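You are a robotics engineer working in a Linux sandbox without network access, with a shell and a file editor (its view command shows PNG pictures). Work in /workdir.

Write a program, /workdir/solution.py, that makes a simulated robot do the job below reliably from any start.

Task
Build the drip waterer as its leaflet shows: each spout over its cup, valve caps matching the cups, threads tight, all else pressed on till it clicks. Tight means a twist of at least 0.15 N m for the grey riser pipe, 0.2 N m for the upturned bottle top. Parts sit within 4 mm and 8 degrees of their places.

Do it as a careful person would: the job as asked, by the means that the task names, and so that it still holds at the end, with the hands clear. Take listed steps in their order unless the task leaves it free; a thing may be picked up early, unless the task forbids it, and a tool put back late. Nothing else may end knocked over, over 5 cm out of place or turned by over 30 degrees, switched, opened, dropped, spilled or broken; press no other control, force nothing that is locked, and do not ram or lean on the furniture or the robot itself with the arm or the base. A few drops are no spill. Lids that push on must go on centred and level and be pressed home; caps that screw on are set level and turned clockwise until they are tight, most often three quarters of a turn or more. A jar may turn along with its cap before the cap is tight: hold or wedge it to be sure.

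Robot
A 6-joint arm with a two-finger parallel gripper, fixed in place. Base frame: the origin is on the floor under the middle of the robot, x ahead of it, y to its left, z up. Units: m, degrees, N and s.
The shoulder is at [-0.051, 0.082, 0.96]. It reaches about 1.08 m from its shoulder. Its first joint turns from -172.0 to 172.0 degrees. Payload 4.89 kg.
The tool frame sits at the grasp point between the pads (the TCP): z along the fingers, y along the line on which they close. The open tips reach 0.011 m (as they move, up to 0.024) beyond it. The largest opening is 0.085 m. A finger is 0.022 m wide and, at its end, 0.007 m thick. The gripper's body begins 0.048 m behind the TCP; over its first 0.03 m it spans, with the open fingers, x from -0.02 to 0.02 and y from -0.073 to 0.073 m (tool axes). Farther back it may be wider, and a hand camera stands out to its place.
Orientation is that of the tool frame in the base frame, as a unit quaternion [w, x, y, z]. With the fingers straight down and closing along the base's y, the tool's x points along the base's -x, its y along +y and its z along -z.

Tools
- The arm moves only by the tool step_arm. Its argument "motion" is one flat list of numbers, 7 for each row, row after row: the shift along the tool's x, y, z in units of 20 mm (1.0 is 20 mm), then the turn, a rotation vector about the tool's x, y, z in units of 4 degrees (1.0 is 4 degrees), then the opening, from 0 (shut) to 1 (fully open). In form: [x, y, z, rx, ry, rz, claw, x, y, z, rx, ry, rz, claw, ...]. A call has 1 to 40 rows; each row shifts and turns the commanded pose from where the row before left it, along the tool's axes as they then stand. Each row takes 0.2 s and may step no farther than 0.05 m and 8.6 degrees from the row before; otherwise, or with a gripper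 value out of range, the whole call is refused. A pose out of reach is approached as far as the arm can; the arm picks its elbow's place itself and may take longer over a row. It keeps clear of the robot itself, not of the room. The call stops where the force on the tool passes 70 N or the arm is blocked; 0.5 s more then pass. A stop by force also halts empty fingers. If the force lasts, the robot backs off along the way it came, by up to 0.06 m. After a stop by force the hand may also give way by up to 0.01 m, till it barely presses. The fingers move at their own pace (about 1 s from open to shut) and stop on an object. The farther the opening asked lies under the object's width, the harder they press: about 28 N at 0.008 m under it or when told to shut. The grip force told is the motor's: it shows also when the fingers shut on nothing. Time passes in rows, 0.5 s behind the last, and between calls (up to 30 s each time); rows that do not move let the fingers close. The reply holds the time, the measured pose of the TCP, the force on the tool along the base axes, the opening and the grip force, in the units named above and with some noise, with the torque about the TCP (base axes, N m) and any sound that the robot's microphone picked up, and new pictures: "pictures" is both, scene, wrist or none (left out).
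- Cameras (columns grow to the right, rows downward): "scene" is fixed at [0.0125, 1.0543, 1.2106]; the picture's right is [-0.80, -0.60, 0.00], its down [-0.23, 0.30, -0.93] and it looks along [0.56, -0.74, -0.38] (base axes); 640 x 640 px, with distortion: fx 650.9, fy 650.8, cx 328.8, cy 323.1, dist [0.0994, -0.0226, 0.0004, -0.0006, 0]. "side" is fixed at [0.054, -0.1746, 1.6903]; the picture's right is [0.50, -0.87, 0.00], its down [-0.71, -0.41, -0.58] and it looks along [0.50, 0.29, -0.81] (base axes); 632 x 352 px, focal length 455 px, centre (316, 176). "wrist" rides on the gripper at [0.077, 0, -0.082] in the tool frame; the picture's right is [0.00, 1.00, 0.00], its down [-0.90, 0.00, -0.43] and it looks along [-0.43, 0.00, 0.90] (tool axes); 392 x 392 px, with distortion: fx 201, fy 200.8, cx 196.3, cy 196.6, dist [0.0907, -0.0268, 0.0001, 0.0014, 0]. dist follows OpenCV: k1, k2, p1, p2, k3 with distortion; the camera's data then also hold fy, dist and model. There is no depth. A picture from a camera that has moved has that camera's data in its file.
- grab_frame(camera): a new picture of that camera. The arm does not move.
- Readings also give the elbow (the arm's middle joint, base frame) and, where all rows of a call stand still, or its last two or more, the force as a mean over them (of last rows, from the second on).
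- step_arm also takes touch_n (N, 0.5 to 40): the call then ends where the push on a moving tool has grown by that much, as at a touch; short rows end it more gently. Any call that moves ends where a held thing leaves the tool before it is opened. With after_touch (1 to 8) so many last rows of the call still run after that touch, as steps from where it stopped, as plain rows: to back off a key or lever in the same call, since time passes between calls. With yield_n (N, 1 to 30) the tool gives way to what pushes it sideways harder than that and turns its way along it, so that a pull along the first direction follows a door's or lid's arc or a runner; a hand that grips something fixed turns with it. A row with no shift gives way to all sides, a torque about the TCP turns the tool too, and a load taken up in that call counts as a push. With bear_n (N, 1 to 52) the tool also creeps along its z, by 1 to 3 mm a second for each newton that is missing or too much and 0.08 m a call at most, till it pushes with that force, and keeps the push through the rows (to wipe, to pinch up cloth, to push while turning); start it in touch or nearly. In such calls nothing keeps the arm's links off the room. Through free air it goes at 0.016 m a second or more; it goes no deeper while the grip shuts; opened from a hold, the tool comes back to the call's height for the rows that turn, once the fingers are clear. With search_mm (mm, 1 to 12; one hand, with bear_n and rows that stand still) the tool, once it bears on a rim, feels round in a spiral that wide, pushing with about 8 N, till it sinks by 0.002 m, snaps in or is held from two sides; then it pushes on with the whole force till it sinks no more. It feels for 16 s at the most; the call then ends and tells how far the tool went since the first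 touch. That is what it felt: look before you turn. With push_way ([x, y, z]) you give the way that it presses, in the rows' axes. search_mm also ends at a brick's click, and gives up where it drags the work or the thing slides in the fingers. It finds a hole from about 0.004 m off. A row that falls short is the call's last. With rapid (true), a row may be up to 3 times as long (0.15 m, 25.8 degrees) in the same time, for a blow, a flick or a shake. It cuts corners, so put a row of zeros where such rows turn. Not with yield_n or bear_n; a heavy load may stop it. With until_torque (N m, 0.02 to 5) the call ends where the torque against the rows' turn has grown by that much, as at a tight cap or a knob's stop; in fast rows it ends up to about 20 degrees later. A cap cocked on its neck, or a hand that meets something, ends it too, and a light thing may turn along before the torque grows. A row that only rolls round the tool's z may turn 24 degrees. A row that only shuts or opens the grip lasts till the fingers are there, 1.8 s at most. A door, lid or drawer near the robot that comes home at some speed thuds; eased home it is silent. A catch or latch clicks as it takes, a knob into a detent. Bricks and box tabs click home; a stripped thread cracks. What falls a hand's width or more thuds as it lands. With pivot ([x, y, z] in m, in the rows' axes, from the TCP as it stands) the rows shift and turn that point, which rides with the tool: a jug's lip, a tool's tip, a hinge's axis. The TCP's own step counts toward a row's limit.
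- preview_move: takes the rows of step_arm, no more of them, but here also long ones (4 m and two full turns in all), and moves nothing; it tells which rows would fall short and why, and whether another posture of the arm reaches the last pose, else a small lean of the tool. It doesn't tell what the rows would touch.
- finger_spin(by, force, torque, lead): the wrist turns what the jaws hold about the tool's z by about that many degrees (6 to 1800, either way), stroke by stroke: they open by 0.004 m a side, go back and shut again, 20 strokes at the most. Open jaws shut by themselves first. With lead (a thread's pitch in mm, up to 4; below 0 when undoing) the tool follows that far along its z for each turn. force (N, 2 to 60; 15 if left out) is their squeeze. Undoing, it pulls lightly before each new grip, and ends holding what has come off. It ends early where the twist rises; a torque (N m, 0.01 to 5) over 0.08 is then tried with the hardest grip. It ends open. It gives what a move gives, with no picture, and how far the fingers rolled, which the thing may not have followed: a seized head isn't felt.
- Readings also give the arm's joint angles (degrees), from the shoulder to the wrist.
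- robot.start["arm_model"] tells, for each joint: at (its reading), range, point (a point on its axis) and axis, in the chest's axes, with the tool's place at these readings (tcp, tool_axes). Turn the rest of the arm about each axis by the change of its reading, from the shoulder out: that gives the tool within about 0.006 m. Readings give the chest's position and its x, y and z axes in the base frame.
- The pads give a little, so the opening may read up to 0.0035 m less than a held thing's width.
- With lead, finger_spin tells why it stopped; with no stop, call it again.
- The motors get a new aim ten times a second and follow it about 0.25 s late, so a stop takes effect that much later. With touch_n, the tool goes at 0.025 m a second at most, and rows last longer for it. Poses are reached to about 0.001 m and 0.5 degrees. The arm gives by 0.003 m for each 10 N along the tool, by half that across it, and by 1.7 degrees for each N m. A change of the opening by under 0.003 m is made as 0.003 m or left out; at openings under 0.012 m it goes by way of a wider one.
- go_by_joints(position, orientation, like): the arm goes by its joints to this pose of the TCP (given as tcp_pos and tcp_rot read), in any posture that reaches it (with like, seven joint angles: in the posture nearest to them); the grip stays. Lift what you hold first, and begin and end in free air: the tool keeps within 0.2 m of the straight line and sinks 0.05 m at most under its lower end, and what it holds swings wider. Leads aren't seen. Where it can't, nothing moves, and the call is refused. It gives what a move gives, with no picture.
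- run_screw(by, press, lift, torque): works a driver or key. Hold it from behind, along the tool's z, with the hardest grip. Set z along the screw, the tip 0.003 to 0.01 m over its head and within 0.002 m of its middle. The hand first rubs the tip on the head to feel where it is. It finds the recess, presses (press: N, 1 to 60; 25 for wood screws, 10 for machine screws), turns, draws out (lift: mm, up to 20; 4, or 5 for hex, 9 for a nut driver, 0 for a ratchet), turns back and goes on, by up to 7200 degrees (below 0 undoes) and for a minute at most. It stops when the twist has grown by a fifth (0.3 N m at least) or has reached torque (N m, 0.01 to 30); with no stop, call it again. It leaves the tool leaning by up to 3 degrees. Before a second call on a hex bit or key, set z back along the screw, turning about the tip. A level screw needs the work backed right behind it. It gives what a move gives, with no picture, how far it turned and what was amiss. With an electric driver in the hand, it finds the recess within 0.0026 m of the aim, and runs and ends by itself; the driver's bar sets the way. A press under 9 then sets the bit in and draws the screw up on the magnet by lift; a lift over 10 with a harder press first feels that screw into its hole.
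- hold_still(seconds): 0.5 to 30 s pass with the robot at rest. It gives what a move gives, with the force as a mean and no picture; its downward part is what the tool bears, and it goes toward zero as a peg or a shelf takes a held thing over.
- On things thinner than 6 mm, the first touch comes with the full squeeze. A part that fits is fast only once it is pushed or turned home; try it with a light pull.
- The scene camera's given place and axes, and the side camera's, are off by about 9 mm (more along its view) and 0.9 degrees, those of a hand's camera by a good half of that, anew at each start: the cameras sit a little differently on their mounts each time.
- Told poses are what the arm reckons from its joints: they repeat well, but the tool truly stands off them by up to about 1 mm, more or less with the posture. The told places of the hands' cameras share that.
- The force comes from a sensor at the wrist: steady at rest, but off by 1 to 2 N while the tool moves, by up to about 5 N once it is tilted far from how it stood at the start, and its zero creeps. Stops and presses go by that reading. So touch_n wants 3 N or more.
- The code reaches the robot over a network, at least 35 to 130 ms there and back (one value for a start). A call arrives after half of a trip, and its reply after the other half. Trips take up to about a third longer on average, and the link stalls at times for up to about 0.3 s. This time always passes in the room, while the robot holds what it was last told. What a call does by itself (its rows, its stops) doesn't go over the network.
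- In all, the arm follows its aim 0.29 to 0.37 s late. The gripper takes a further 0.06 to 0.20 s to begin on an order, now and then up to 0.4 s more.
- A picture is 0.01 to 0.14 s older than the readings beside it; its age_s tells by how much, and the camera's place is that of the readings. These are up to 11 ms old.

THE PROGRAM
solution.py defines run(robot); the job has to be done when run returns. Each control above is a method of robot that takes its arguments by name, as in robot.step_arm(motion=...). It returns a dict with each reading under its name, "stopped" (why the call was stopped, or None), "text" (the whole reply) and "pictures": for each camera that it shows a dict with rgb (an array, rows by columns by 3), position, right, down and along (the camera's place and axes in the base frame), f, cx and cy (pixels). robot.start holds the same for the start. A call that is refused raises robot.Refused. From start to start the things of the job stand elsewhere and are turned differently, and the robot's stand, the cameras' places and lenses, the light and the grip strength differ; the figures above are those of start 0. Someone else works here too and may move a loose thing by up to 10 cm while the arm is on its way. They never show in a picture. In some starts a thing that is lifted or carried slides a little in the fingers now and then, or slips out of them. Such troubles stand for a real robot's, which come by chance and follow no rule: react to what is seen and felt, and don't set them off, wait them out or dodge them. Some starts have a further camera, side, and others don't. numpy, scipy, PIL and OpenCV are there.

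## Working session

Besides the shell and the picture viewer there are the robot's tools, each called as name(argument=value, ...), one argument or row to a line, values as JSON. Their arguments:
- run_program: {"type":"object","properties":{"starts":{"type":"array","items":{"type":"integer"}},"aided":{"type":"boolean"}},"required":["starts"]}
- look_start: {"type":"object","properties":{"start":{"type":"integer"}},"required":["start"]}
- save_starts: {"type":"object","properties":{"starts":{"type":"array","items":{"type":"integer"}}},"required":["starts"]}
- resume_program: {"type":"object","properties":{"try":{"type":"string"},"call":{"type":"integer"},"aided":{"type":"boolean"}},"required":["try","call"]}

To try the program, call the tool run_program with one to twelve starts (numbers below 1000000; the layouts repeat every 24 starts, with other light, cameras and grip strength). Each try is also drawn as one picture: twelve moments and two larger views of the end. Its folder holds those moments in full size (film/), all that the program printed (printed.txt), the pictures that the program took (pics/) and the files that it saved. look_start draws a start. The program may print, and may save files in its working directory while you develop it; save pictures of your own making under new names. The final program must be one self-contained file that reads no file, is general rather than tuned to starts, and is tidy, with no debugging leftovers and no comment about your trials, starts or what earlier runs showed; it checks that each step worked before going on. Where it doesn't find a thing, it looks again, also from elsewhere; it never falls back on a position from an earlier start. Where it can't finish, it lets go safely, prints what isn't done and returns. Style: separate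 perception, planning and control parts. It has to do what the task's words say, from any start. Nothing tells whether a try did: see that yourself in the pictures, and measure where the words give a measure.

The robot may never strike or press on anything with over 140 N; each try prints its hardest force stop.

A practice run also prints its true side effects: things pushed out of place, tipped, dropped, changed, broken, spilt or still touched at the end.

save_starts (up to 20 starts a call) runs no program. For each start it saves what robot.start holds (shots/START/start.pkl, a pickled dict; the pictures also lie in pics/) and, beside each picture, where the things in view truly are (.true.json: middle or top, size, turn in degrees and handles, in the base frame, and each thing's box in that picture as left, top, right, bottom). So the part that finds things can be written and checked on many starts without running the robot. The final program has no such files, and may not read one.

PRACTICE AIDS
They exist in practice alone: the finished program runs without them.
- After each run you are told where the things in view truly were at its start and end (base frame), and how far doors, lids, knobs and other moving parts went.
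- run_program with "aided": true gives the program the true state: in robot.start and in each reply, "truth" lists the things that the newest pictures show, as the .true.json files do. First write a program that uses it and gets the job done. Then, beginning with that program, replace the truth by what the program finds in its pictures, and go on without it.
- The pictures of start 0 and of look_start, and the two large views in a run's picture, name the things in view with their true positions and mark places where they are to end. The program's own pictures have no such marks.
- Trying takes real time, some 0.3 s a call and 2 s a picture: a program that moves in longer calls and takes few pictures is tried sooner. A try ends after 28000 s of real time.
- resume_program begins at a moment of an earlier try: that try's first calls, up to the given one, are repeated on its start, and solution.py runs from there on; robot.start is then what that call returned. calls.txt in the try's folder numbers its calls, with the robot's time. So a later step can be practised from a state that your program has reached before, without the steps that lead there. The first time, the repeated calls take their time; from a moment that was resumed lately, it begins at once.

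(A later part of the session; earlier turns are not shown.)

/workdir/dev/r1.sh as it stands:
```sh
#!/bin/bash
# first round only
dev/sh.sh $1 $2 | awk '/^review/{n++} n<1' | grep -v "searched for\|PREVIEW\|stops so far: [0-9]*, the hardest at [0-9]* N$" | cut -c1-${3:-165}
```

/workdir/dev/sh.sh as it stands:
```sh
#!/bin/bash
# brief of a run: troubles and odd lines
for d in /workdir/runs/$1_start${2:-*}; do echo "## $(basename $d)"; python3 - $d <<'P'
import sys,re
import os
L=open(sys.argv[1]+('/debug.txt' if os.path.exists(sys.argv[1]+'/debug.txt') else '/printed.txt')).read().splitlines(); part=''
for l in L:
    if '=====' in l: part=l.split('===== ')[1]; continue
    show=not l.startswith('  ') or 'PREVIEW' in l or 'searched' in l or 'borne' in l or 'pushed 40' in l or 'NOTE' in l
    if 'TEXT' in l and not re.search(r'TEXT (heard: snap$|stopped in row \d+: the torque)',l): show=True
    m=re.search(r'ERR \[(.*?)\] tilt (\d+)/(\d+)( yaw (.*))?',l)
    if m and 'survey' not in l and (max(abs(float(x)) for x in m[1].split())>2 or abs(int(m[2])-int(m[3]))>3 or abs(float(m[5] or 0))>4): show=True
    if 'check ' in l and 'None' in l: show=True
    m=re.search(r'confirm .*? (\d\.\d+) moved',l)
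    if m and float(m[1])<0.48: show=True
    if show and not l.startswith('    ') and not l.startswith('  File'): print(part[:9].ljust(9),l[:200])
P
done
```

run_program(
  starts=[129,144,147,148,150,152,155,156,158,159,160,163],
  aided=true,
)

```text
start 129: the program ran to its end; ended at 1365 s after 704 calls; force stops 0; side effects: none; picture: runs/031_start129/film.png
truly, at the start (base frame, m): slate waterer base middle [0.648, 0.169, 0.749], turned -92.0 degrees; red succulent cup middle [0.487, -0.084, 0.757], turned -81.0 degrees; orange strainer middle [0.56, 0.598, 0.74], turned -174.0 degrees; blue succulent cup middle [0.476, -0.194, 0.757], turned -115.0 degrees; white succulent cup middle [0.568, 0.491, 0.757], turned 126.0 degrees; yellow succulent cup middle [0.455, 0.559, 0.757], turned 80.0 degrees; blue valve cap middle [0.523, 0.409, 0.73], turned 176.0 degrees; yellow valve cap middle [0.821, 0.172, 0.73], turned 69.0 degrees; copper spout middle [0.692, -0.166, 0.787], turned -180.0 degrees; copper spout middle [0.632, -0.166, 0.787], turned -180.0 degrees; copper spout middle [0.752, -0.166, 0.787], turned -180.0 degrees; white valve cap middle [0.492, 0.267, 0.73], turned -8.0 degrees; copper spout middle [0.812, -0.165, 0.787], turned -180.0 degrees; black drain cap middle [0.405, 0.28, 0.73], turned -28.0 degrees; grey riser pipe middle [0.427, 0.343, 0.735], turned 8.0 degrees; red valve cap middle [0.479, 0.115, 0.73], turned 116.0 degrees
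truly, at the end (base frame, m): slate waterer base middle [0.648, 0.169, 0.749], turned -92.0 degrees; red succulent cup middle [0.602, 0.262, 0.775], turned -154.0 degrees; orange strainer middle [0.711, 0.332, 0.87], turned 149.0 degrees; blue succulent cup middle [0.596, 0.112, 0.775], turned -153.0 degrees; white succulent cup middle [0.593, 0.036, 0.775], turned -151.0 degrees; yellow succulent cup middle [0.599, 0.187, 0.775], turned -153.0 degrees; blue valve cap middle [0.702, 0.112, 0.775], turned 144.0 degrees; yellow valve cap middle [0.705, 0.187, 0.775], turned 67.0 degrees; copper spout middle [0.635, 0.114, 0.82], turned -92.0 degrees; copper spout middle [0.632, 0.04, 0.82], turned -92.0 degrees; copper spout middle [0.638, 0.189, 0.82], turned -91.0 degrees; white valve cap middle [0.699, 0.037, 0.775], turned -19.0 degrees; copper spout middle [0.641, 0.265, 0.82], turned -93.0 degrees; black drain cap middle [0.697, -0.011, 0.774], turned -51.0 degrees; grey riser pipe middle [0.711, 0.332, 0.819], turned 156.0 degrees; red valve cap middle [0.708, 0.262, 0.775], turned 127.0 degrees
END [] robot 1365s real 1218s cpu 70s pics 161

start 144: the program ran to its end; ended at 1229 s after 657 calls; force stops 0; side effects: none; picture: runs/031_start144/film.png
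truly, at the start (base frame, m): slate waterer base middle [0.62, 0.204, 0.749], turned -92.0 degrees; red succulent cup middle [0.406, -0.097, 0.757], turned 76.0 degrees; orange strainer middle [0.645, 0.45, 0.74], turned -66.0 degrees; blue succulent cup middle [0.413, 0.014, 0.757], turned -83.0 degrees; white succulent cup middle [0.418, 0.495, 0.757], turned -23.0 degrees; yellow succulent cup middle [0.529, 0.538, 0.757], turned -82.0 degrees; blue valve cap middle [0.5, 0.162, 0.73], turned -142.0 degrees; yellow valve cap middle [0.359, 0.239, 0.73], turned -57.0 degrees; copper spout middle [0.619, -0.139, 0.787], turned 160.0 degrees; copper spout middle [0.562, -0.119, 0.787], turned 160.0 degrees; copper spout middle [0.675, -0.16, 0.787], turned 160.0 degrees; white valve cap middle [0.458, 0.239, 0.73], turned 160.0 degrees; copper spout middle [0.732, -0.18, 0.787], turned 160.0 degrees; black drain cap middle [0.4, 0.162, 0.73], turned -84.0 degrees; grey riser pipe middle [0.465, 0.345, 0.735], turned -44.0 degrees; red valve cap middle [0.422, 0.088, 0.73], turned 96.0 degrees
truly, at the end (base frame, m): slate waterer base middle [0.621, 0.204, 0.749], turned -92.0 degrees; red succulent cup middle [0.574, 0.296, 0.775], turned -150.0 degrees; orange strainer middle [0.683, 0.366, 0.87], turned -104.0 degrees; blue succulent cup middle [0.569, 0.147, 0.775], turned -152.0 degrees; white succulent cup middle [0.566, 0.07, 0.775], turned -154.0 degrees; yellow succulent cup middle [0.571, 0.222, 0.775], turned -153.0 degrees; blue valve cap middle [0.674, 0.147, 0.775], turned -161.0 degrees; yellow valve cap middle [0.677, 0.222, 0.775], turned -61.0 degrees; copper spout middle [0.608, 0.149, 0.82], turned -92.0 degrees; copper spout middle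 [0.605, 0.075, 0.82], turned -92.0 degrees; copper spout middle [0.611, 0.224, 0.82], turned -91.0 degrees; white valve cap middle [0.672, 0.072, 0.776], turned 143.0 degrees; copper spout middle [0.614, 0.299, 0.82], turned -91.0 degrees; black drain cap middle [0.67, 0.024, 0.774], turned -85.0 degrees; grey riser pipe middle [0.683, 0.367, 0.819], turned 141.0 degrees; red valve cap middle [0.68, 0.297, 0.775], turned 123.0 degrees
END [] robot 1229s real 1100s cpu 73s pics 155

start 147: the program ran to its end; ended at 1227 s after 638 calls; force stops 0; side effects: none; picture: runs/031_start147/film.png
truly, at the start (base frame, m): slate waterer base middle [0.478, 0.182, 0.749], turned -99.0 degrees; red succulent cup middle [0.274, 0.09, 0.757], turned 148.0 degrees; orange strainer middle [0.563, 0.423, 0.74], turned -29.0 degrees; blue succulent cup middle [0.337, -0.154, 0.757], turned -119.0 degrees; white succulent cup middle [0.299, 0.384, 0.757], turned 46.0 degrees; yellow succulent cup middle [0.485, 0.572, 0.757], turned -93.0 degrees; blue valve cap middle [0.262, 0.173, 0.73], turned 18.0 degrees; yellow valve cap middle [0.276, 0.263, 0.73], turned 123.0 degrees; copper spout middle [0.532, -0.142, 0.787], turned -175.0 degrees; copper spout middle [0.472, -0.147, 0.787], turned -175.0 degrees; copper spout middle [0.591, -0.136, 0.787], turned -175.0 degrees; white valve cap middle [0.32, -0.036, 0.73], turned -82.0 degrees; copper spout middle [0.651, -0.131, 0.787], turned -175.0 degrees; black drain cap middle [0.277, -0.073, 0.73], turned -93.0 degrees; grey riser pipe middle [0.433, 0.473, 0.735], turned 178.0 degrees; red valve cap middle [0.625, 0.179, 0.73], turned -15.0 degrees
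truly, at the end (base frame, m): slate waterer base middle [0.478, 0.182, 0.749], turned -99.0 degrees; red succulent cup middle [0.442, 0.279, 0.775], turned -159.0 degrees; orange strainer middle [0.558, 0.337, 0.87], turned -46.0 degrees; blue succulent cup middle [0.421, 0.131, 0.775], turned -159.0 degrees; white succulent cup middle [0.408, 0.057, 0.775], turned -160.0 degrees; yellow succulent cup middle [0.432, 0.205, 0.775], turned -158.0 degrees; blue valve cap middle [0.525, 0.12, 0.775], turned -28.0 degrees; yellow valve cap middle [0.536, 0.194, 0.775], turned 109.0 degrees; copper spout middle [0.459, 0.129, 0.82], turned -98.0 degrees; copper spout middle [0.448, 0.055, 0.82], turned -98.0 degrees; copper spout middle [0.471, 0.203, 0.82], turned -98.0 degrees; white valve cap middle [0.514, 0.045, 0.775], turned -55.0 degrees; copper spout middle [0.482, 0.278, 0.82], turned -98.0 degrees; black drain cap middle [0.507, -0.002, 0.774], turned -45.0 degrees; grey riser pipe middle [0.558, 0.337, 0.819], turned 65.0 degrees; red valve cap middle [0.548, 0.268, 0.776], turned 8.0 degrees
END [] robot 1227s real 1104s cpu 59s pics 150

start 148: the program ran to its end; ended at 1242 s after 668 calls; force stops 0; side effects: none; picture: runs/031_start148/film.png
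truly, at the start (base frame, m): slate waterer base middle [0.565, 0.172, 0.749], turned -91.0 degrees; red succulent cup middle [0.384, -0.074, 0.757], turned 145.0 degrees; orange strainer middle [0.591, 0.618, 0.74], turned -124.0 degrees; blue succulent cup middle [0.373, -0.209, 0.757], turned 94.0 degrees; white succulent cup middle [0.454, 0.448, 0.757], turned -6.0 degrees; yellow succulent cup middle [0.358, 0.534, 0.757], turned -177.0 degrees; blue valve cap middle [0.45, 0.308, 0.73], turned 25.0 degrees; yellow valve cap middle [0.754, 0.176, 0.73], turned -148.0 degrees; copper spout middle [0.56, -0.174, 0.787], turned 165.0 degrees; copper spout middle [0.502, -0.158, 0.787], turned 165.0 degrees; copper spout middle [0.618, -0.189, 0.787], turned 165.0 degrees; white valve cap middle [0.376, 0.242, 0.73], turned 111.0 degrees; copper spout middle [0.676, -0.205, 0.787], turned 165.0 degrees; black drain cap middle [0.388, 0.357, 0.73], turned 24.0 degrees; grey riser pipe middle [0.501, 0.516, 0.775], turned -59.0 degrees; red valve cap middle [0.433, 0.2, 0.73], turned -89.0 degrees
truly, at the end (base frame, m): slate waterer base middle [0.566, 0.172, 0.749], turned -91.0 degrees; red succulent cup middle [0.518, 0.263, 0.775], turned -151.0 degrees; orange strainer middle [0.626, 0.335, 0.87], turned -163.0 degrees; blue succulent cup middle [0.514, 0.113, 0.775], turned -151.0 degrees; white succulent cup middle [0.514, 0.039, 0.775], turned -151.0 degrees; yellow succulent cup middle [0.517, 0.188, 0.775], turned -148.0 degrees; blue valve cap middle [0.62, 0.115, 0.775], turned 11.0 degrees; yellow valve cap middle [0.622, 0.19, 0.775], turned -148.0 degrees; copper spout middle [0.554, 0.117, 0.82], turned -92.0 degrees; copper spout middle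 [0.552, 0.042, 0.82], turned -91.0 degrees; copper spout middle [0.556, 0.192, 0.82], turned -92.0 degrees; white valve cap middle [0.618, 0.04, 0.775], turned 75.0 degrees; copper spout middle [0.557, 0.267, 0.82], turned -92.0 degrees; black drain cap middle [0.617, -0.008, 0.774], turned -10.0 degrees; grey riser pipe middle [0.626, 0.335, 0.819], turned -86.0 degrees; red valve cap middle [0.624, 0.265, 0.775], turned -78.0 degrees
END [] robot 1242s real 1090s cpu 66s pics 157

start 150: the program ran to its end; ended at 1257 s after 653 calls; force stops 0; side effects: none; picture: runs/031_start150/film.png
truly, at the start (base frame, m): slate waterer base middle [0.706, 0.287, 0.749], turned -91.0 degrees; red succulent cup middle [0.952, 0.109, 0.757], turned 7.0 degrees; orange strainer middle [0.592, 0.658, 0.74], turned -17.0 degrees; blue succulent cup middle [0.55, 0.246, 0.757], turned 120.0 degrees; white succulent cup middle [0.661, 0.561, 0.757], turned -11.0 degrees; yellow succulent cup middle [0.517, 0.629, 0.757], turned -80.0 degrees; blue valve cap middle [0.516, 0.151, 0.73], turned 16.0 degrees; yellow valve cap middle [0.545, 0.051, 0.73], turned -23.0 degrees; copper spout middle [0.692, -0.056, 0.787], turned 159.0 degrees; copper spout middle [0.636, -0.034, 0.787], turned 159.0 degrees; copper spout middle [0.748, -0.077, 0.787], turned 159.0 degrees; white valve cap middle [0.586, 0.603, 0.73], turned 50.0 degrees; copper spout middle [0.804, -0.099, 0.787], turned 159.0 degrees; black drain cap middle [0.838, 0.227, 0.73], turned -15.0 degrees; grey riser pipe middle [0.499, 0.388, 0.735], turned -38.0 degrees; red valve cap middle [0.588, 0.441, 0.73], turned 64.0 degrees
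truly, at the end (base frame, m): slate waterer base middle [0.706, 0.287, 0.749], turned -91.0 degrees; red succulent cup middle [0.658, 0.378, 0.775], turned -151.0 degrees; orange strainer middle [0.764, 0.451, 0.87], turned -79.0 degrees; blue succulent cup middle [0.656, 0.229, 0.775], turned -151.0 degrees; white succulent cup middle [0.655, 0.154, 0.775], turned -152.0 degrees; yellow succulent cup middle [0.656, 0.303, 0.775], turned -151.0 degrees; blue valve cap middle [0.762, 0.232, 0.775], turned 27.0 degrees; yellow valve cap middle [0.763, 0.307, 0.775], turned 3.0 degrees; copper spout middle [0.695, 0.232, 0.82], turned -91.0 degrees; copper spout middle [0.695, 0.157, 0.82], turned -91.0 degrees; copper spout middle [0.696, 0.307, 0.82], turned -90.0 degrees; white valve cap middle [0.761, 0.157, 0.775], turned 17.0 degrees; copper spout middle [0.697, 0.382, 0.82], turned -90.0 degrees; black drain cap middle [0.761, 0.109, 0.774], turned -44.0 degrees; grey riser pipe middle [0.764, 0.452, 0.819], turned 164.0 degrees; red valve cap middle [0.763, 0.382, 0.775], turned 48.0 degrees
END [] robot 1257s real 1068s cpu 69s pics 154

start 152: the program ran to its end; ended at 1219 s after 635 calls; force stops 0; side effects: none; picture: runs/031_start152/film.png
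truly, at the start (base frame, m): slate waterer base middle [0.705, 0.25, 0.749], turned -90.0 degrees; red succulent cup middle [0.531, 0.177, 0.757], turned 41.0 degrees; orange strainer middle [0.547, 0.447, 0.74], turned 20.0 degrees; blue succulent cup middle [0.502, -0.07, 0.757], turned -89.0 degrees; white succulent cup middle [0.487, 0.529, 0.757], turned 171.0 degrees; yellow succulent cup middle [0.673, 0.656, 0.757], turned 130.0 degrees; blue valve cap middle [0.505, 0.392, 0.73], turned 131.0 degrees; yellow valve cap middle [0.516, 0.046, 0.73], turned 9.0 degrees; copper spout middle [0.806, -0.1, 0.787], turned 175.0 degrees; copper spout middle [0.746, -0.095, 0.787], turned 175.0 degrees; copper spout middle [0.866, -0.105, 0.787], turned 175.0 degrees; white valve cap middle [0.577, 0.25, 0.73], turned 84.0 degrees; copper spout middle [0.925, -0.111, 0.787], turned 175.0 degrees; black drain cap middle [0.589, 0.44, 0.73], turned 104.0 degrees; grey riser pipe middle [0.589, 0.552, 0.735], turned -88.0 degrees; red valve cap middle [0.903, 0.224, 0.73], turned 46.0 degrees
truly, at the end (base frame, m): slate waterer base middle [0.705, 0.25, 0.749], turned -90.0 degrees; red succulent cup middle [0.655, 0.34, 0.775], turned -150.0 degrees; orange strainer middle [0.761, 0.414, 0.87], turned -4.0 degrees; blue succulent cup middle [0.656, 0.19, 0.775], turned -150.0 degrees; white succulent cup middle [0.655, 0.116, 0.775], turned -149.0 degrees; yellow succulent cup middle [0.657, 0.265, 0.775], turned -148.0 degrees; blue valve cap middle [0.761, 0.195, 0.775], turned 98.0 degrees; yellow valve cap middle [0.761, 0.27, 0.775], turned 40.0 degrees; copper spout middle [0.694, 0.27, 0.82], turned -90.0 degrees; copper spout middle [0.694, 0.345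, 0.82], turned -90.0 degrees; copper spout middle [0.694, 0.195, 0.82], turned -90.0 degrees; white valve cap middle [0.761, 0.12, 0.775], turned 68.0 degrees; copper spout middle [0.694, 0.12, 0.82], turned -90.0 degrees; black drain cap middle [0.761, 0.072, 0.774], turned 87.0 degrees; grey riser pipe middle [0.761, 0.415, 0.819], turned -54.0 degrees; red valve cap middle [0.761, 0.345, 0.775], turned 61.0 degrees
END [] robot 1219s real 1080s cpu 66s pics 150

start 155: the program ran to its end; ended at 1735 s after 926 calls; force stops 0; side effects: none; picture: runs/031_start155/film.png
truly, at the start (base frame, m): slate waterer base middle [0.608, 0.197, 0.749], turned -91.0 degrees; red succulent cup middle [0.425, -0.087, 0.757], turned -178.0 degrees; orange strainer middle [0.358, 0.479, 0.74], turned -91.0 degrees; blue succulent cup middle [0.455, 0.09, 0.757], turned -88.0 degrees; white succulent cup middle [0.531, 0.479, 0.757], turned 10.0 degrees; yellow succulent cup middle [0.458, 0.238, 0.757], turned 64.0 degrees; blue valve cap middle [0.75, 0.155, 0.73], turned 160.0 degrees; yellow valve cap middle [0.355, 0.063, 0.73], turned -177.0 degrees; copper spout middle [0.574, -0.121, 0.787], turned 178.0 degrees; copper spout middle [0.514, -0.119, 0.787], turned 178.0 degrees; copper spout middle [0.634, -0.123, 0.787], turned 178.0 degrees; white valve cap middle [0.456, 0.022, 0.73], turned -75.0 degrees; copper spout middle [0.694, -0.125, 0.787], turned 178.0 degrees; black drain cap middle [0.793, 0.077, 0.73], turned 81.0 degrees; grey riser pipe middle [0.573, 0.584, 0.735], turned 95.0 degrees; red valve cap middle [0.438, 0.336, 0.73], turned -55.0 degrees
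truly, at the end (base frame, m): slate waterer base middle [0.609, 0.197, 0.749], turned -91.0 degrees; red succulent cup middle [0.561, 0.289, 0.775], turned -152.0 degrees; orange strainer middle [0.668, 0.361, 0.87], turned 127.0 degrees; blue succulent cup middle [0.558, 0.138, 0.775], turned -153.0 degrees; white succulent cup middle [0.556, 0.065, 0.775], turned -153.0 degrees; yellow succulent cup middle [0.56, 0.215, 0.775], turned -155.0 degrees; blue valve cap middle [0.663, 0.141, 0.775], turned 158.0 degrees; yellow valve cap middle [0.665, 0.216, 0.775], turned -145.0 degrees; copper spout middle [0.597, 0.143, 0.82], turned -92.0 degrees; copper spout middle [0.595, 0.067, 0.82], turned -92.0 degrees; copper spout middle [0.599, 0.218, 0.82], turned -93.0 degrees; white valve cap middle [0.661, 0.066, 0.775], turned -58.0 degrees; copper spout middle [0.6, 0.292, 0.82], turned -91.0 degrees; black drain cap middle [0.66, 0.018, 0.774], turned 77.0 degrees; grey riser pipe middle [0.669, 0.361, 0.819], turned 164.0 degrees; red valve cap middle [0.667, 0.291, 0.775], turned -73.0 degrees
END [] robot 1735s real 1487s cpu 97s pics 191

start 156: the program ran to its end; ended at 1305 s after 679 calls; force stops 0; side effects: none; picture: runs/031_start156/film.png
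truly, at the start (base frame, m): slate waterer base middle [0.699, 0.242, 0.749], turned -93.0 degrees; red succulent cup middle [0.524, 0.025, 0.757], turned 116.0 degrees; orange strainer middle [0.542, 0.581, 0.74], turned 128.0 degrees; blue succulent cup middle [0.571, -0.127, 0.757], turned 129.0 degrees; white succulent cup middle [0.5, 0.466, 0.757], turned -151.0 degrees; yellow succulent cup middle [0.65, 0.578, 0.757], turned -62.0 degrees; blue valve cap middle [0.791, 0.486, 0.73], turned -76.0 degrees; yellow valve cap middle [0.481, 0.305, 0.73], turned 129.0 degrees; copper spout middle [0.849, -0.089, 0.787], turned 177.0 degrees; copper spout middle [0.789, -0.086, 0.787], turned 177.0 degrees; copper spout middle [0.909, -0.092, 0.787], turned 177.0 degrees; white valve cap middle [0.55, 0.268, 0.73], turned 59.0 degrees; copper spout middle [0.969, -0.095, 0.787], turned 177.0 degrees; black drain cap middle [0.554, 0.361, 0.73], turned 140.0 degrees; grey riser pipe middle [0.653, 0.492, 0.735], turned 174.0 degrees; red valve cap middle [0.54, 0.109, 0.73], turned 77.0 degrees
truly, at the end (base frame, m): slate waterer base middle [0.699, 0.242, 0.749], turned -93.0 degrees; red succulent cup middle [0.656, 0.337, 0.775], turned -151.0 degrees; orange strainer middle [0.765, 0.404, 0.87], turned 101.0 degrees; blue succulent cup middle [0.647, 0.186, 0.775], turned -152.0 degrees; white succulent cup middle [0.64, 0.11, 0.775], turned -152.0 degrees; yellow succulent cup middle [0.651, 0.261, 0.775], turned -155.0 degrees; blue valve cap middle [0.752, 0.184, 0.775], turned -106.0 degrees; yellow valve cap middle [0.756, 0.259, 0.775], turned 123.0 degrees; copper spout middle [0.69, 0.263, 0.82], turned -94.0 degrees; copper spout middle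 [0.694, 0.338, 0.82], turned -93.0 degrees; copper spout middle [0.685, 0.188, 0.82], turned -93.0 degrees; white valve cap middle [0.747, 0.109, 0.775], turned 45.0 degrees; copper spout middle [0.681, 0.113, 0.82], turned -93.0 degrees; black drain cap middle [0.744, 0.061, 0.774], turned 118.0 degrees; grey riser pipe middle [0.765, 0.404, 0.819], turned -60.0 degrees; red valve cap middle [0.761, 0.334, 0.775], turned 89.0 degrees
END [] robot 1304s real 1118s cpu 70s pics 163

start 158: the program ran to its end; ended at 1232 s after 665 calls; force stops 0; side effects: none; picture: runs/031_start158/film.png
truly, at the start (base frame, m): slate waterer base middle [0.708, 0.233, 0.749], turned -88.0 degrees; red succulent cup middle [0.561, 0.066, 0.757], turned -58.0 degrees; orange strainer middle [0.577, 0.516, 0.74], turned 65.0 degrees; blue succulent cup middle [0.562, -0.07, 0.757], turned 150.0 degrees; white succulent cup middle [0.462, 0.168, 0.757], turned -84.0 degrees; yellow succulent cup middle [0.567, 0.699, 0.757], turned -33.0 degrees; blue valve cap middle [0.507, 0.471, 0.73], turned 37.0 degrees; yellow valve cap middle [0.838, 0.135, 0.73], turned 72.0 degrees; copper spout middle [0.762, -0.126, 0.787], turned -162.0 degrees; copper spout middle [0.705, -0.145, 0.787], turned -162.0 degrees; copper spout middle [0.819, -0.107, 0.787], turned -162.0 degrees; white valve cap middle [0.588, 0.208, 0.73], turned 27.0 degrees; copper spout middle [0.876, -0.088, 0.787], turned -162.0 degrees; black drain cap middle [0.53, 0.224, 0.73], turned -4.0 degrees; grey riser pipe middle [0.479, 0.342, 0.735], turned 130.0 degrees; red valve cap middle [0.586, 0.288, 0.73], turned 156.0 degrees
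truly, at the end (base frame, m): slate waterer base middle [0.707, 0.233, 0.749], turned -88.0 degrees; red succulent cup middle [0.654, 0.322, 0.775], turned -150.0 degrees; orange strainer middle [0.757, 0.399, 0.87], turned 46.0 degrees; blue succulent cup middle [0.66, 0.171, 0.775], turned -146.0 degrees; white succulent cup middle [0.663, 0.097, 0.775], turned -145.0 degrees; yellow succulent cup middle [0.657, 0.246, 0.775], turned -149.0 degrees; blue valve cap middle [0.765, 0.18, 0.775], turned 2.0 degrees; yellow valve cap middle [0.762, 0.255, 0.775], turned 89.0 degrees; copper spout middle [0.699, 0.176, 0.82], turned -86.0 degrees; copper spout middle [0.701, 0.102, 0.82], turned -88.0 degrees; copper spout middle [0.696, 0.252, 0.82], turned -87.0 degrees; white valve cap middle [0.768, 0.105, 0.775], turned 16.0 degrees; copper spout middle [0.693, 0.327, 0.82], turned -87.0 degrees; black drain cap middle [0.77, 0.057, 0.774], turned -17.0 degrees; grey riser pipe middle [0.757, 0.4, 0.819], turned 166.0 degrees; red valve cap middle [0.76, 0.33, 0.775], turned 144.0 degrees
END [] robot 1232s real 1099s cpu 70s pics 155

start 159: the program ran to its end; ended at 1232 s after 654 calls; force stops 0; side effects: none; picture: runs/031_start159/film.png
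truly, at the start (base frame, m): slate waterer base middle [0.655, 0.32, 0.749], turned -93.0 degrees; red succulent cup middle [0.474, 0.113, 0.757], turned 81.0 degrees; orange strainer middle [0.4, 0.742, 0.74], turned -58.0 degrees; blue succulent cup middle [0.885, 0.274, 0.757], turned -5.0 degrees; white succulent cup middle [0.5, 0.588, 0.757], turned 0.0 degrees; yellow succulent cup middle [0.616, 0.578, 0.757], turned 94.0 degrees; blue valve cap middle [0.449, 0.408, 0.73], turned 150.0 degrees; yellow valve cap middle [0.503, 0.484, 0.73], turned 171.0 degrees; copper spout middle [0.662, -0.004, 0.787], turned -174.0 degrees; copper spout middle [0.602, -0.011, 0.787], turned -174.0 degrees; copper spout middle [0.721, 0.003, 0.787], turned -174.0 degrees; white valve cap middle [0.495, 0.365, 0.73], turned 92.0 degrees; copper spout middle [0.781, 0.01, 0.787], turned -174.0 degrees; black drain cap middle [0.856, 0.339, 0.73], turned -27.0 degrees; grey riser pipe middle [0.595, 0.836, 0.735], turned -118.0 degrees; red valve cap middle [0.453, 0.713, 0.73], turned 151.0 degrees
truly, at the end (base frame, m): slate waterer base middle [0.655, 0.32, 0.749], turned -93.0 degrees; red succulent cup middle [0.609, 0.413, 0.775], turned -155.0 degrees; orange strainer middle [0.718, 0.482, 0.87], turned -95.0 degrees; blue succulent cup middle [0.602, 0.262, 0.775], turned -153.0 degrees; white succulent cup middle [0.6, 0.188, 0.775], turned -150.0 degrees; yellow succulent cup middle [0.606, 0.337, 0.775], turned -151.0 degrees; blue valve cap middle [0.709, 0.263, 0.776], turned 128.0 degrees; yellow valve cap middle [0.712, 0.337, 0.775], turned 156.0 degrees; copper spout middle [0.642, 0.265, 0.82], turned -93.0 degrees; copper spout middle [0.638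, 0.191, 0.82], turned -93.0 degrees; copper spout middle [0.645, 0.34, 0.82], turned -92.0 degrees; white valve cap middle [0.705, 0.187, 0.775], turned 67.0 degrees; copper spout middle [0.649, 0.415, 0.82], turned -92.0 degrees; black drain cap middle [0.703, 0.14, 0.774], turned -45.0 degrees; grey riser pipe middle [0.719, 0.482, 0.819], turned -38.0 degrees; red valve cap middle [0.715, 0.412, 0.775], turned 138.0 degrees
END [] robot 1232s real 1094s cpu 69s pics 156

start 160: the program ran to its end; ended at 1178 s after 632 calls; force stops 0; side effects: none; picture: runs/031_start160/film.png
truly, at the start (base frame, m): slate waterer base middle [0.562, 0.215, 0.749], turned -90.0 degrees; red succulent cup middle [0.775, 0.091, 0.757], turned 52.0 degrees; orange strainer middle [0.492, 0.729, 0.74], turned -52.0 degrees; blue succulent cup middle [0.407, -0.017, 0.757], turned -160.0 degrees; white succulent cup middle [0.456, 0.527, 0.757], turned -133.0 degrees; yellow succulent cup middle [0.349, 0.606, 0.757], turned -88.0 degrees; blue valve cap middle [0.431, 0.323, 0.73], turned -103.0 degrees; yellow valve cap middle [0.416, 0.094, 0.73], turned 69.0 degrees; copper spout middle [0.615, -0.104, 0.787], turned -173.0 degrees; copper spout middle [0.556, -0.112, 0.787], turned -173.0 degrees; copper spout middle [0.675, -0.097, 0.787], turned -173.0 degrees; white valve cap middle [0.31, 0.445, 0.73], turned -19.0 degrees; copper spout middle [0.734, -0.089, 0.787], turned -173.0 degrees; black drain cap middle [0.325, -0.045, 0.73], turned -70.0 degrees; grey riser pipe middle [0.416, 0.412, 0.735], turned -102.0 degrees; red valve cap middle [0.322, 0.38, 0.73], turned -136.0 degrees
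truly, at the end (base frame, m): slate waterer base middle [0.562, 0.215, 0.749], turned -90.0 degrees; red succulent cup middle [0.512, 0.305, 0.775], turned -149.0 degrees; orange strainer middle [0.617, 0.38, 0.87], turned -69.0 degrees; blue succulent cup middle [0.513, 0.155, 0.775], turned -151.0 degrees; white succulent cup middle [0.513, 0.08, 0.775], turned -150.0 degrees; yellow succulent cup middle [0.514, 0.231, 0.775], turned -149.0 degrees; blue valve cap middle [0.619, 0.161, 0.776], turned -79.0 degrees; yellow valve cap middle [0.618, 0.236, 0.775], turned 88.0 degrees; copper spout middle [0.552, 0.16, 0.82], turned -89.0 degrees; copper spout middle [0.552, 0.085, 0.82], turned -90.0 degrees; copper spout middle [0.552, 0.235, 0.82], turned -89.0 degrees; white valve cap middle [0.619, 0.086, 0.775], turned -69.0 degrees; copper spout middle [0.551, 0.31, 0.82], turned -90.0 degrees; black drain cap middle [0.619, 0.038, 0.774], turned -63.0 degrees; grey riser pipe middle [0.618, 0.381, 0.819], turned -39.0 degrees; red valve cap middle [0.618, 0.311, 0.775], turned -167.0 degrees
END [] robot 1178s real 1037s cpu 61s pics 150

start 163: the program ran to its end; ended at 1358 s after 673 calls; force stops 0; side effects: none; picture: runs/031_start163/film.png
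truly, at the start (base frame, m): slate waterer base middle [0.523, 0.38, 0.749], turned -90.0 degrees; red succulent cup middle [0.34, 0.245, 0.757], turned -25.0 degrees; orange strainer middle [0.408, 0.698, 0.728], turned -141.0 degrees; blue succulent cup middle [0.309, 0.031, 0.757], turned -133.0 degrees; white succulent cup middle [0.382, 0.655, 0.757], turned -138.0 degrees; yellow succulent cup middle [0.493, 0.915, 0.757], turned 148.0 degrees; blue valve cap middle [0.349, 0.528, 0.73], turned 19.0 degrees; yellow valve cap middle [0.332, 0.424, 0.73], turned -32.0 degrees; copper spout middle [0.558, 0.024, 0.787], turned -173.0 degrees; copper spout middle [0.499, 0.017, 0.787], turned -173.0 degrees; copper spout middle [0.618, 0.031, 0.787], turned -173.0 degrees; white valve cap middle [0.272, 0.423, 0.73], turned -59.0 degrees; copper spout middle [0.678, 0.039, 0.787], turned -173.0 degrees; black drain cap middle [0.415, 0.447, 0.73], turned -98.0 degrees; grey riser pipe middle [0.334, 0.83, 0.735], turned -177.0 degrees; red valve cap middle [0.34, 0.751, 0.73], turned 162.0 degrees
truly, at the end (base frame, m): slate waterer base middle [0.523, 0.38, 0.749], turned -90.0 degrees; red succulent cup middle [0.473, 0.472, 0.775], turned -152.0 degrees; orange strainer middle [0.579, 0.545, 0.87], turned 37.0 degrees; blue succulent cup middle [0.473, 0.32, 0.775], turned -153.0 degrees; white succulent cup middle [0.472, 0.245, 0.775], turned -148.0 degrees; yellow succulent cup middle [0.475, 0.396, 0.775], turned -148.0 degrees; blue valve cap middle [0.578, 0.325, 0.775], turned -13.0 degrees; yellow valve cap middle [0.579, 0.4, 0.775], turned -37.0 degrees; copper spout middle [0.512, 0.325, 0.82], turned -90.0 degrees; copper spout middle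 [0.511, 0.25, 0.82], turned -90.0 degrees; copper spout middle [0.512, 0.399, 0.82], turned -89.0 degrees; white valve cap middle [0.578, 0.25, 0.775], turned -97.0 degrees; copper spout middle [0.512, 0.475, 0.82], turned -90.0 degrees; black drain cap middle [0.578, 0.202, 0.774], turned -51.0 degrees; grey riser pipe middle [0.579, 0.545, 0.819], turned 122.0 degrees; red valve cap middle [0.579, 0.475, 0.775], turned 126.0 degrees
END [] robot 1358s real 1208s cpu 90s pics 156
```

```bash
cd /workdir && cat dev/fin.py | head -30; python dev/fin.py '031' | cut -c1-220; for s in 155 163 129 156; do bash dev/r1.sh 031 $s 150 | grep -v "pushed 40\|check base \[" | head -16; done
```

```text
# final true errors against the base, from the aided logs
import glob,pickle,sys,numpy as np
for f in sorted(glob.glob('runs/%s_start*/log.pkl'%sys.argv[1])):
    L=pickle.load(open(f,'rb')); es=[e for e in L if 'review' in e['by']]
    if not es or not es[0]['truth']: continue
    T={}
    for e in es[:3]:
        for t in e['truth']: T[t['name'],round(t['centre'][0],2),round(t['centre'][1],2)]=t
    b=[t for t in T.values() if 'base' in t['name']][0]; a=np.radians(b['yaw']); R=np.array([[np.cos(a),np.sin(a)],[-np.sin(a),np.cos(a)]])
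    w=lambda x:(x+180)%360-180
    cups=[round(w(t['yaw']-b['yaw']+60)) for t in T.values() if 'cup' in t['name']]
    sp=[round(w(t['yaw']-b['yaw'])) for t in T.values() if 'spout' in t['name']]
    print(f.split('/')[1],'cups',cups,'spouts',sp,'tilts',max(t['tilt'] for t in T.values()))
031_start129 cups [-2, -1, 1, -1] spouts [0, 0, 1, -1] tilts 0
031_start144 cups [2, 0, -2, -1] spouts [0, 0, 1, 1] tilts 0
031_start147 cups [0, 0, -1, 1] spouts [1, 1, 1, 1] tilts 0
031_start148 cups [0, 0, 0, 3] spouts [-1, 0, -1, -1] tilts 0
031_start150 cups [0, 0, -1, 0] spouts [0, 0, 1, 1] tilts 0
031_start152 cups [0, 0, 1, 2] spouts [0, 0, 0, 0] tilts 0
031_start155 cups [-1, -2, -2, -4] spouts [-1, -1, -2, 0] tilts 0
031_start156 cups [2, 1, 1, -2] spouts [-1, 0, 0, 0] tilts 0
031_start158 cups [-2, 2, 3, -1] spouts [2, 0, 1, 1] tilts 0
031_start159 cups [-2, 0, 3, 2] spouts [0, 0, 1, 1] tilts 0
031_start160 cups [1, -1, 0, 1] spouts [1, 0, 1, 0] tilts 0
031_start163 cups [-2, -3, 2, 2] spouts [0, 0, 1, 0] tilts 0
## 031_start155
white cup   300s #190 TEXT stopped in row 11: the held thing left the tool; the commanded pose is now the measured one
white cup white cup: it slipped out of the fingers
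white cup   319s #201 confirm white cup 0.18 moved [ 0.0042 -0.0061  0.    ] ERR [-20.6 -35.7   0.1] tilt 0/0 yaw 101.5
white cup   335s #210 confirm white cup 0.72 moved [ 0.0009 -0.0002 -0.0004] ERR [ 0.7 -1.2 -0.4] tilt 4/0 yaw 2.7
white cup   339s #213 check white cup [0. 0. 0.] ERR [ 0.7 -1.2 -0.4] tilt 4/0 yaw 2.7
white cup white cup: it does not slide onto its seat
white cup   602s #361 confirm white cup 0.0 moved [ 0.0009 -0.0018 -0.0012] ERR [101.8 -19.1  15.1] tilt 0/90 yaw 156.2
white cup   664s #394 confirm white cup 0.65 moved [ 0.0022 -0.0013 -0.0004] ERR [-0.4 -0.5 -0.2] tilt 4/0 yaw 3.3
white cup   668s #397 check white cup [0. 0. 0.] ERR [-0.4 -0.5 -0.2] tilt 4/0 yaw 3.3
blue cup'   1051s #613 confirm blue cup's spout 0.69 moved [ 0.0008 -0.0005  0.    ] ERR [ 0.4 -2.3  0.1] tilt 0/1 yaw 0.7
blue cup'   1056s #616 check blue cup's spout [0. 0. 0.] ERR [ 0.4 -2.3  0.1] tilt 0/1 yaw 0.7
strainer    1385s #773 TEXT stopped in row 20: the held thing left the tool; the commanded pose is now the measured one
strainer  strainer: it slipped out of the fingers
strainer    1404s #783 confirm strainer 0.15 moved [-0.0273 -0.0304  0.024 ] ERR [ 33.  -50.   18.6] tilt 83/83
## 031_start163
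yellow cu   710s #390 confirm yellow cup's spout 0.69 moved [0.0004 0.0001 0.    ] ERR [-0.2 -2.1 -0.9] tilt 0/1 yaw -0.8
yellow cu   716s #393 check yellow cup's spout [0. 0. 0.] ERR [-0.2 -2.1 -0.9] tilt 0/1 yaw -0.8
blue cup'   765s #419 check blue cup's spout [-0.4 -0.2  0. ] ERR [-0.4 -2.2 -0.9] tilt 0/1 yaw -0.5
## 031_start129
bottle to   1101s #588 check bottle top None NONE
bottle to bottle top: it is no longer where it was
## 031_start156
strainer    1015s #548 TEXT stopped in row 3: the held thing left the tool; the commanded pose is now the measured one
strainer  strainer: it slipped out of the fingers
```

```bash
cd /workdir && sed -n '/#190 TEXT/,/===== red valve/p' runs/031_start155/debug.txt | cut -c1-150 | awk '/lowered/{n++; if(n>8 && n<36) next} {print}'
```

```text
  300s #190 TEXT stopped in row 11: the held thing left the tool; the commanded pose is now the measured one
white cup: it slipped out of the fingers
  307s #192 ===== white cup
  319s #201 confirm white cup 0.18 moved [ 0.0042 -0.0061  0.    ] ERR [-20.6 -35.7   0.1] tilt 0/0 yaw 101.5
  319s #201 searched for white cup 0.7 [[-0.005, -0.07, 0.998], [0.571, 0.429, 0.72]]
  335s #210 confirm white cup 0.72 moved [ 0.0009 -0.0002 -0.0004] ERR [ 0.7 -1.2 -0.4] tilt 4/0 yaw 2.7
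  339s #212 grasp (0.033, 0.009, 0.008, 0, None) 60
  339s #213 checked 0.65 0.65 0.3
  339s #213 check white cup [0. 0. 0.] ERR [ 0.7 -1.2 -0.4] tilt 4/0 yaw 2.7
  360s #222 checked 0.54 0.56 0.4
  360s #222 check base [ 0.  -0.4  0. ] ERR [ 1.  -1.3  0.1] tilt 0/0 yaw -0.5
  363s #224 lowered [-0.3  1.9 26.3] [-2.2, 2.7, 2.7]
  369s #227 lowered [-0.2 -1.4 30.2] [-0.5, 0.4, 0.1]
  374s #230 lowered [0.1 0.2 7.3] [-0.6, -0.1, -0.4]
  379s #233 lowered [ 0.2 -0.1  6.4] [-0.5, 1.1, -0.1]
  384s #236 lowered [-0.5  0.1  7.7] [-0.3, 0.8, 0.2]
  389s #239 lowered [ 1.1 -0.1  6.7] [0.1, 0.0, 0.2]
  394s #242 lowered [-0.6  0.1  7.2] [-0.4, 0.5, 1.0]
  399s #245 lowered [0.8 0.3 7.9] [0.3, 0.0, 0.1]
  407s #252 checked 0.59 0.61 0.4
  407s #252 check base [-0.2 -0.4  0. ] ERR [ 0.8 -1.2  0.1] tilt 0/0 yaw -0.5
  487s #300 checked 0.6 0.61 0.3
  487s #300 check base [-0.2 -0.2  0. ] ERR [ 0.8 -1.1  0.1] tilt 0/0 yaw -0.4
  551s #335 lowered [-0.1  0.5  5.5] [-0.8, 0.9, 1.0]
  556s #338 lowered [-0.7 -0.3  5.6] [-0.7, 0.0, 0.5]
  561s #341 lowered [0.8 0.7 7.6] [-0.1, 0.5, 0.8]
  566s #344 lowered [0.2 0.4 8.1] [-0.8, 0.6, 0.6]
white cup: it does not slide onto its seat
  585s #350 lowered [ 1.5 -1.3  1.2] [-0.7, 0.0, 0.3]
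  588s #352 ===== white cup
  602s #361 confirm white cup 0.0 moved [ 0.0009 -0.0018 -0.0012] ERR [101.8 -19.1  15.1] tilt 0/90 yaw 156.2
  602s #361 searched for white cup 0.75 [[-0.237, -0.972, -0.008], [0.461, -0.306, 0.747]]
  616s #370 confirm white cup 0.71 moved [-0.0004 -0.0002 -0.0002] ERR [-0.6 -1.4 -0.3] tilt 90/90 yaw 0.7
  616s #370 stopover white cup [[0.0, 0.0, 1.0], [0.538, -0.35, 0.72]]
  622s #372 grasp (0.033, 0.009, 0.008, -45, None) 53.08216260741138
  622s #373 checked 0.63 0.63 0.0
  622s #373 check white cup [0. 0. 0.] ERR [-0.6 -1.4 -0.3] tilt 90/90 yaw 0.7
  647s #383 lowered [-0.2 -0.  -0.4] [0.2, 0.3, -2.2]
  664s #394 confirm white cup 0.65 moved [ 0.0022 -0.0013 -0.0004] ERR [-0.4 -0.5 -0.2] tilt 4/0 yaw 3.3
  668s #396 grasp (0.033, 0.009, 0.008, 0, None) 15
  668s #397 checked 0.62 0.63 0.1
  668s #397 check white cup [0. 0. 0.] ERR [-0.4 -0.5 -0.2] tilt 4/0 yaw 3.3
  685s #405 checked 0.58 0.57 0.1
  685s #405 check base [0. 0. 0.] ERR [ 1.  -0.9  0.1] tilt 0/0 yaw -0.5
  692s #407 lowered [-0.5  0.5 -0. ] [-0.5, -0.5, -0.5]
  708s #418 confirm white cup 0.5 moved [0.0014 0.0017 0.    ] ERR [ 1.3 -0.2  0.1] tilt 0/0 yaw -0.1
  708s #418 ===== red valve cap
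```

```bash
cd /workdir; ls; wc -l src/*; diff -r src /tmp/src_bak5 && echo same; cat dev/build.py; cat dev/hooks.py
```

```text
__pycache__
debug.txt
dev
ex0.py
lib0.py
mont.py
pics
runs
shots
solution.py
src
start0
tr.py
v
   202 src/a2_shapes.py
   104 src/a_geometry.py
   147 src/b_models.py
   106 src/c_arm.py
   180 src/d_view.py
   259 src/e_perceive.py
   346 src/e_scene.py
   346 src/f_plan.py
    86 src/g_control.py
   379 src/h_skills.py
   212 src/i_job.py
  2367 total
same
import sys,glob,re
SRC=sorted(glob.glob('/workdir/src/*.py'),key=lambda f:f.replace('a2_','az_').replace('/a_','/aa_'))
s=''.join(open(f).read() for f in SRC)
if sys.argv[1:]==['final']:
    s=''.join(l for l in s.splitlines(True) if not re.match(r'\s*(DEBUG|SNAP)\(',l))
else: s+=open('/workdir/dev/hooks.py').read()
compile(s,'solution.py','exec'); open('/workdir/solution.py','w').write(s); print(len(s.splitlines()),'lines')


# ---- development hooks
import pickle, time, traceback
np.set_printoptions(precision=4, suppress=True, linewidth=250, legacy='1.25')
LOG, TRUTH, STATE, MAXPICS = [], [], {}, 420
OUT = open('debug.txt', 'w', buffering=1); say = print
def print(*a): say(*a, file=OUT)
def DEBUG(*a): print('  %.0fs #%d' % (STATE['job'].arm.reading['time_s'], STATE['calls']), *a)
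def SNAP(scout):
    if STATE['aided']: scout.look()
def true_centre(thing, pose):
    n = thing.name
    key = {'riser pipe': 'pipe', 'drain cap': 'drain', 'bottle top': 'bottle'}.get(n, n)
    if n.endswith('cup'): key = n.split()[0] + ' succ'
    if n.endswith('spout'): key = 'spout'
    c = [t for t in TRUTH if key in t['name']]
    mine = apply(pose, {'succ': [0.009, 0, 0.037], 'spout': [0.0285, 0, 0.055], 'base': [0, 0, 0.029]}.get(key.split()[-1], thing.kind.centre))
    return (min(c, key=lambda t: np.linalg.norm(t['centre'] - mine)) if c else None), mine
def ERR(thing, pose):
    if pose is None: return 'NONE'
    t, mine = true_centre(thing, pose)
    if t is None: return ''
    yaw = '' if thing.kind.symmetric else ' yaw %.1f' % wrap(heading(pose[:3, 0]) - t['yaw'] + 90 * (thing.kind is SPOUT))
    return 'ERR %s tilt %.0f/%d%s' % (((mine - t['centre']) * 1000).round(1), angle_between(pose[:3, 2], Z), t['tilt'], yaw)
class Spy:
    def __init__(s, robot): s.r, s.start, s.Refused = robot, robot.start, robot.Refused
    def __getattr__(s, name):
        def call(**k):
            r = getattr(s.r, name)(**k); STATE['calls'] += 1
            if name == 'grab_frame':
                TRUTH[:] = r.get('truth') or []; j = STATE['job']
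                if len(LOG) > MAXPICS: raise KeyboardInterrupt
                import sys
                f = sys._getframe(); names = []
                while f: names.append(f.f_code.co_name); f = f.f_back
                LOG.append(dict(call=STATE['calls'], by=names[3:7], picture=r['pictures']['wrist'], opening=j.arm.opening, truth=list(TRUTH), poses=[t.pose for t in j.scene.things],
                                correction=j.scout.camera.correction, hold=j.hand.hold, held=j.hand.part and j.hand.part.name, table=(j.scene.level, j.scene.low, j.scene.high)))
            elif name == 'preview_move':
                if 'short' in r['text']: DEBUG('PREVIEW', r['text'][:200])
            else:
                extra = [l for l in r['text'].splitlines() if l.split(':')[0] not in ('time_s', 'tcp_pos', 'tcp_rot', 'ft_force', 'torque', 'opening', 'finger_force', 'joint angles', 'elbow', 'chest position', 'chest axes', 'mean force') and not l.startswith('joints allow') and 'changed by as much' not in l]
                if extra: DEBUG('TEXT', ' | '.join(extra)[:300])
            return r
        return call
def run(robot):
    t0 = time.time(); STATE.update(calls=0, aided='truth' in robot.start)
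    job = STATE['job'] = Job(Spy(robot))
    try: job.run()
    except BaseException: print(traceback.format_exc())
    pickle.dump(LOG, open('log.pkl', 'wb'))
    for f in (print, say): f('END', [p.name for p in job.scene.parts if not p.fixed], 'robot %.0fs real %.0fs cpu %.0fs pics %d' % (job.arm.reading['time_s'], time.time() - t0, time.process_time(), len(LOG)))
```

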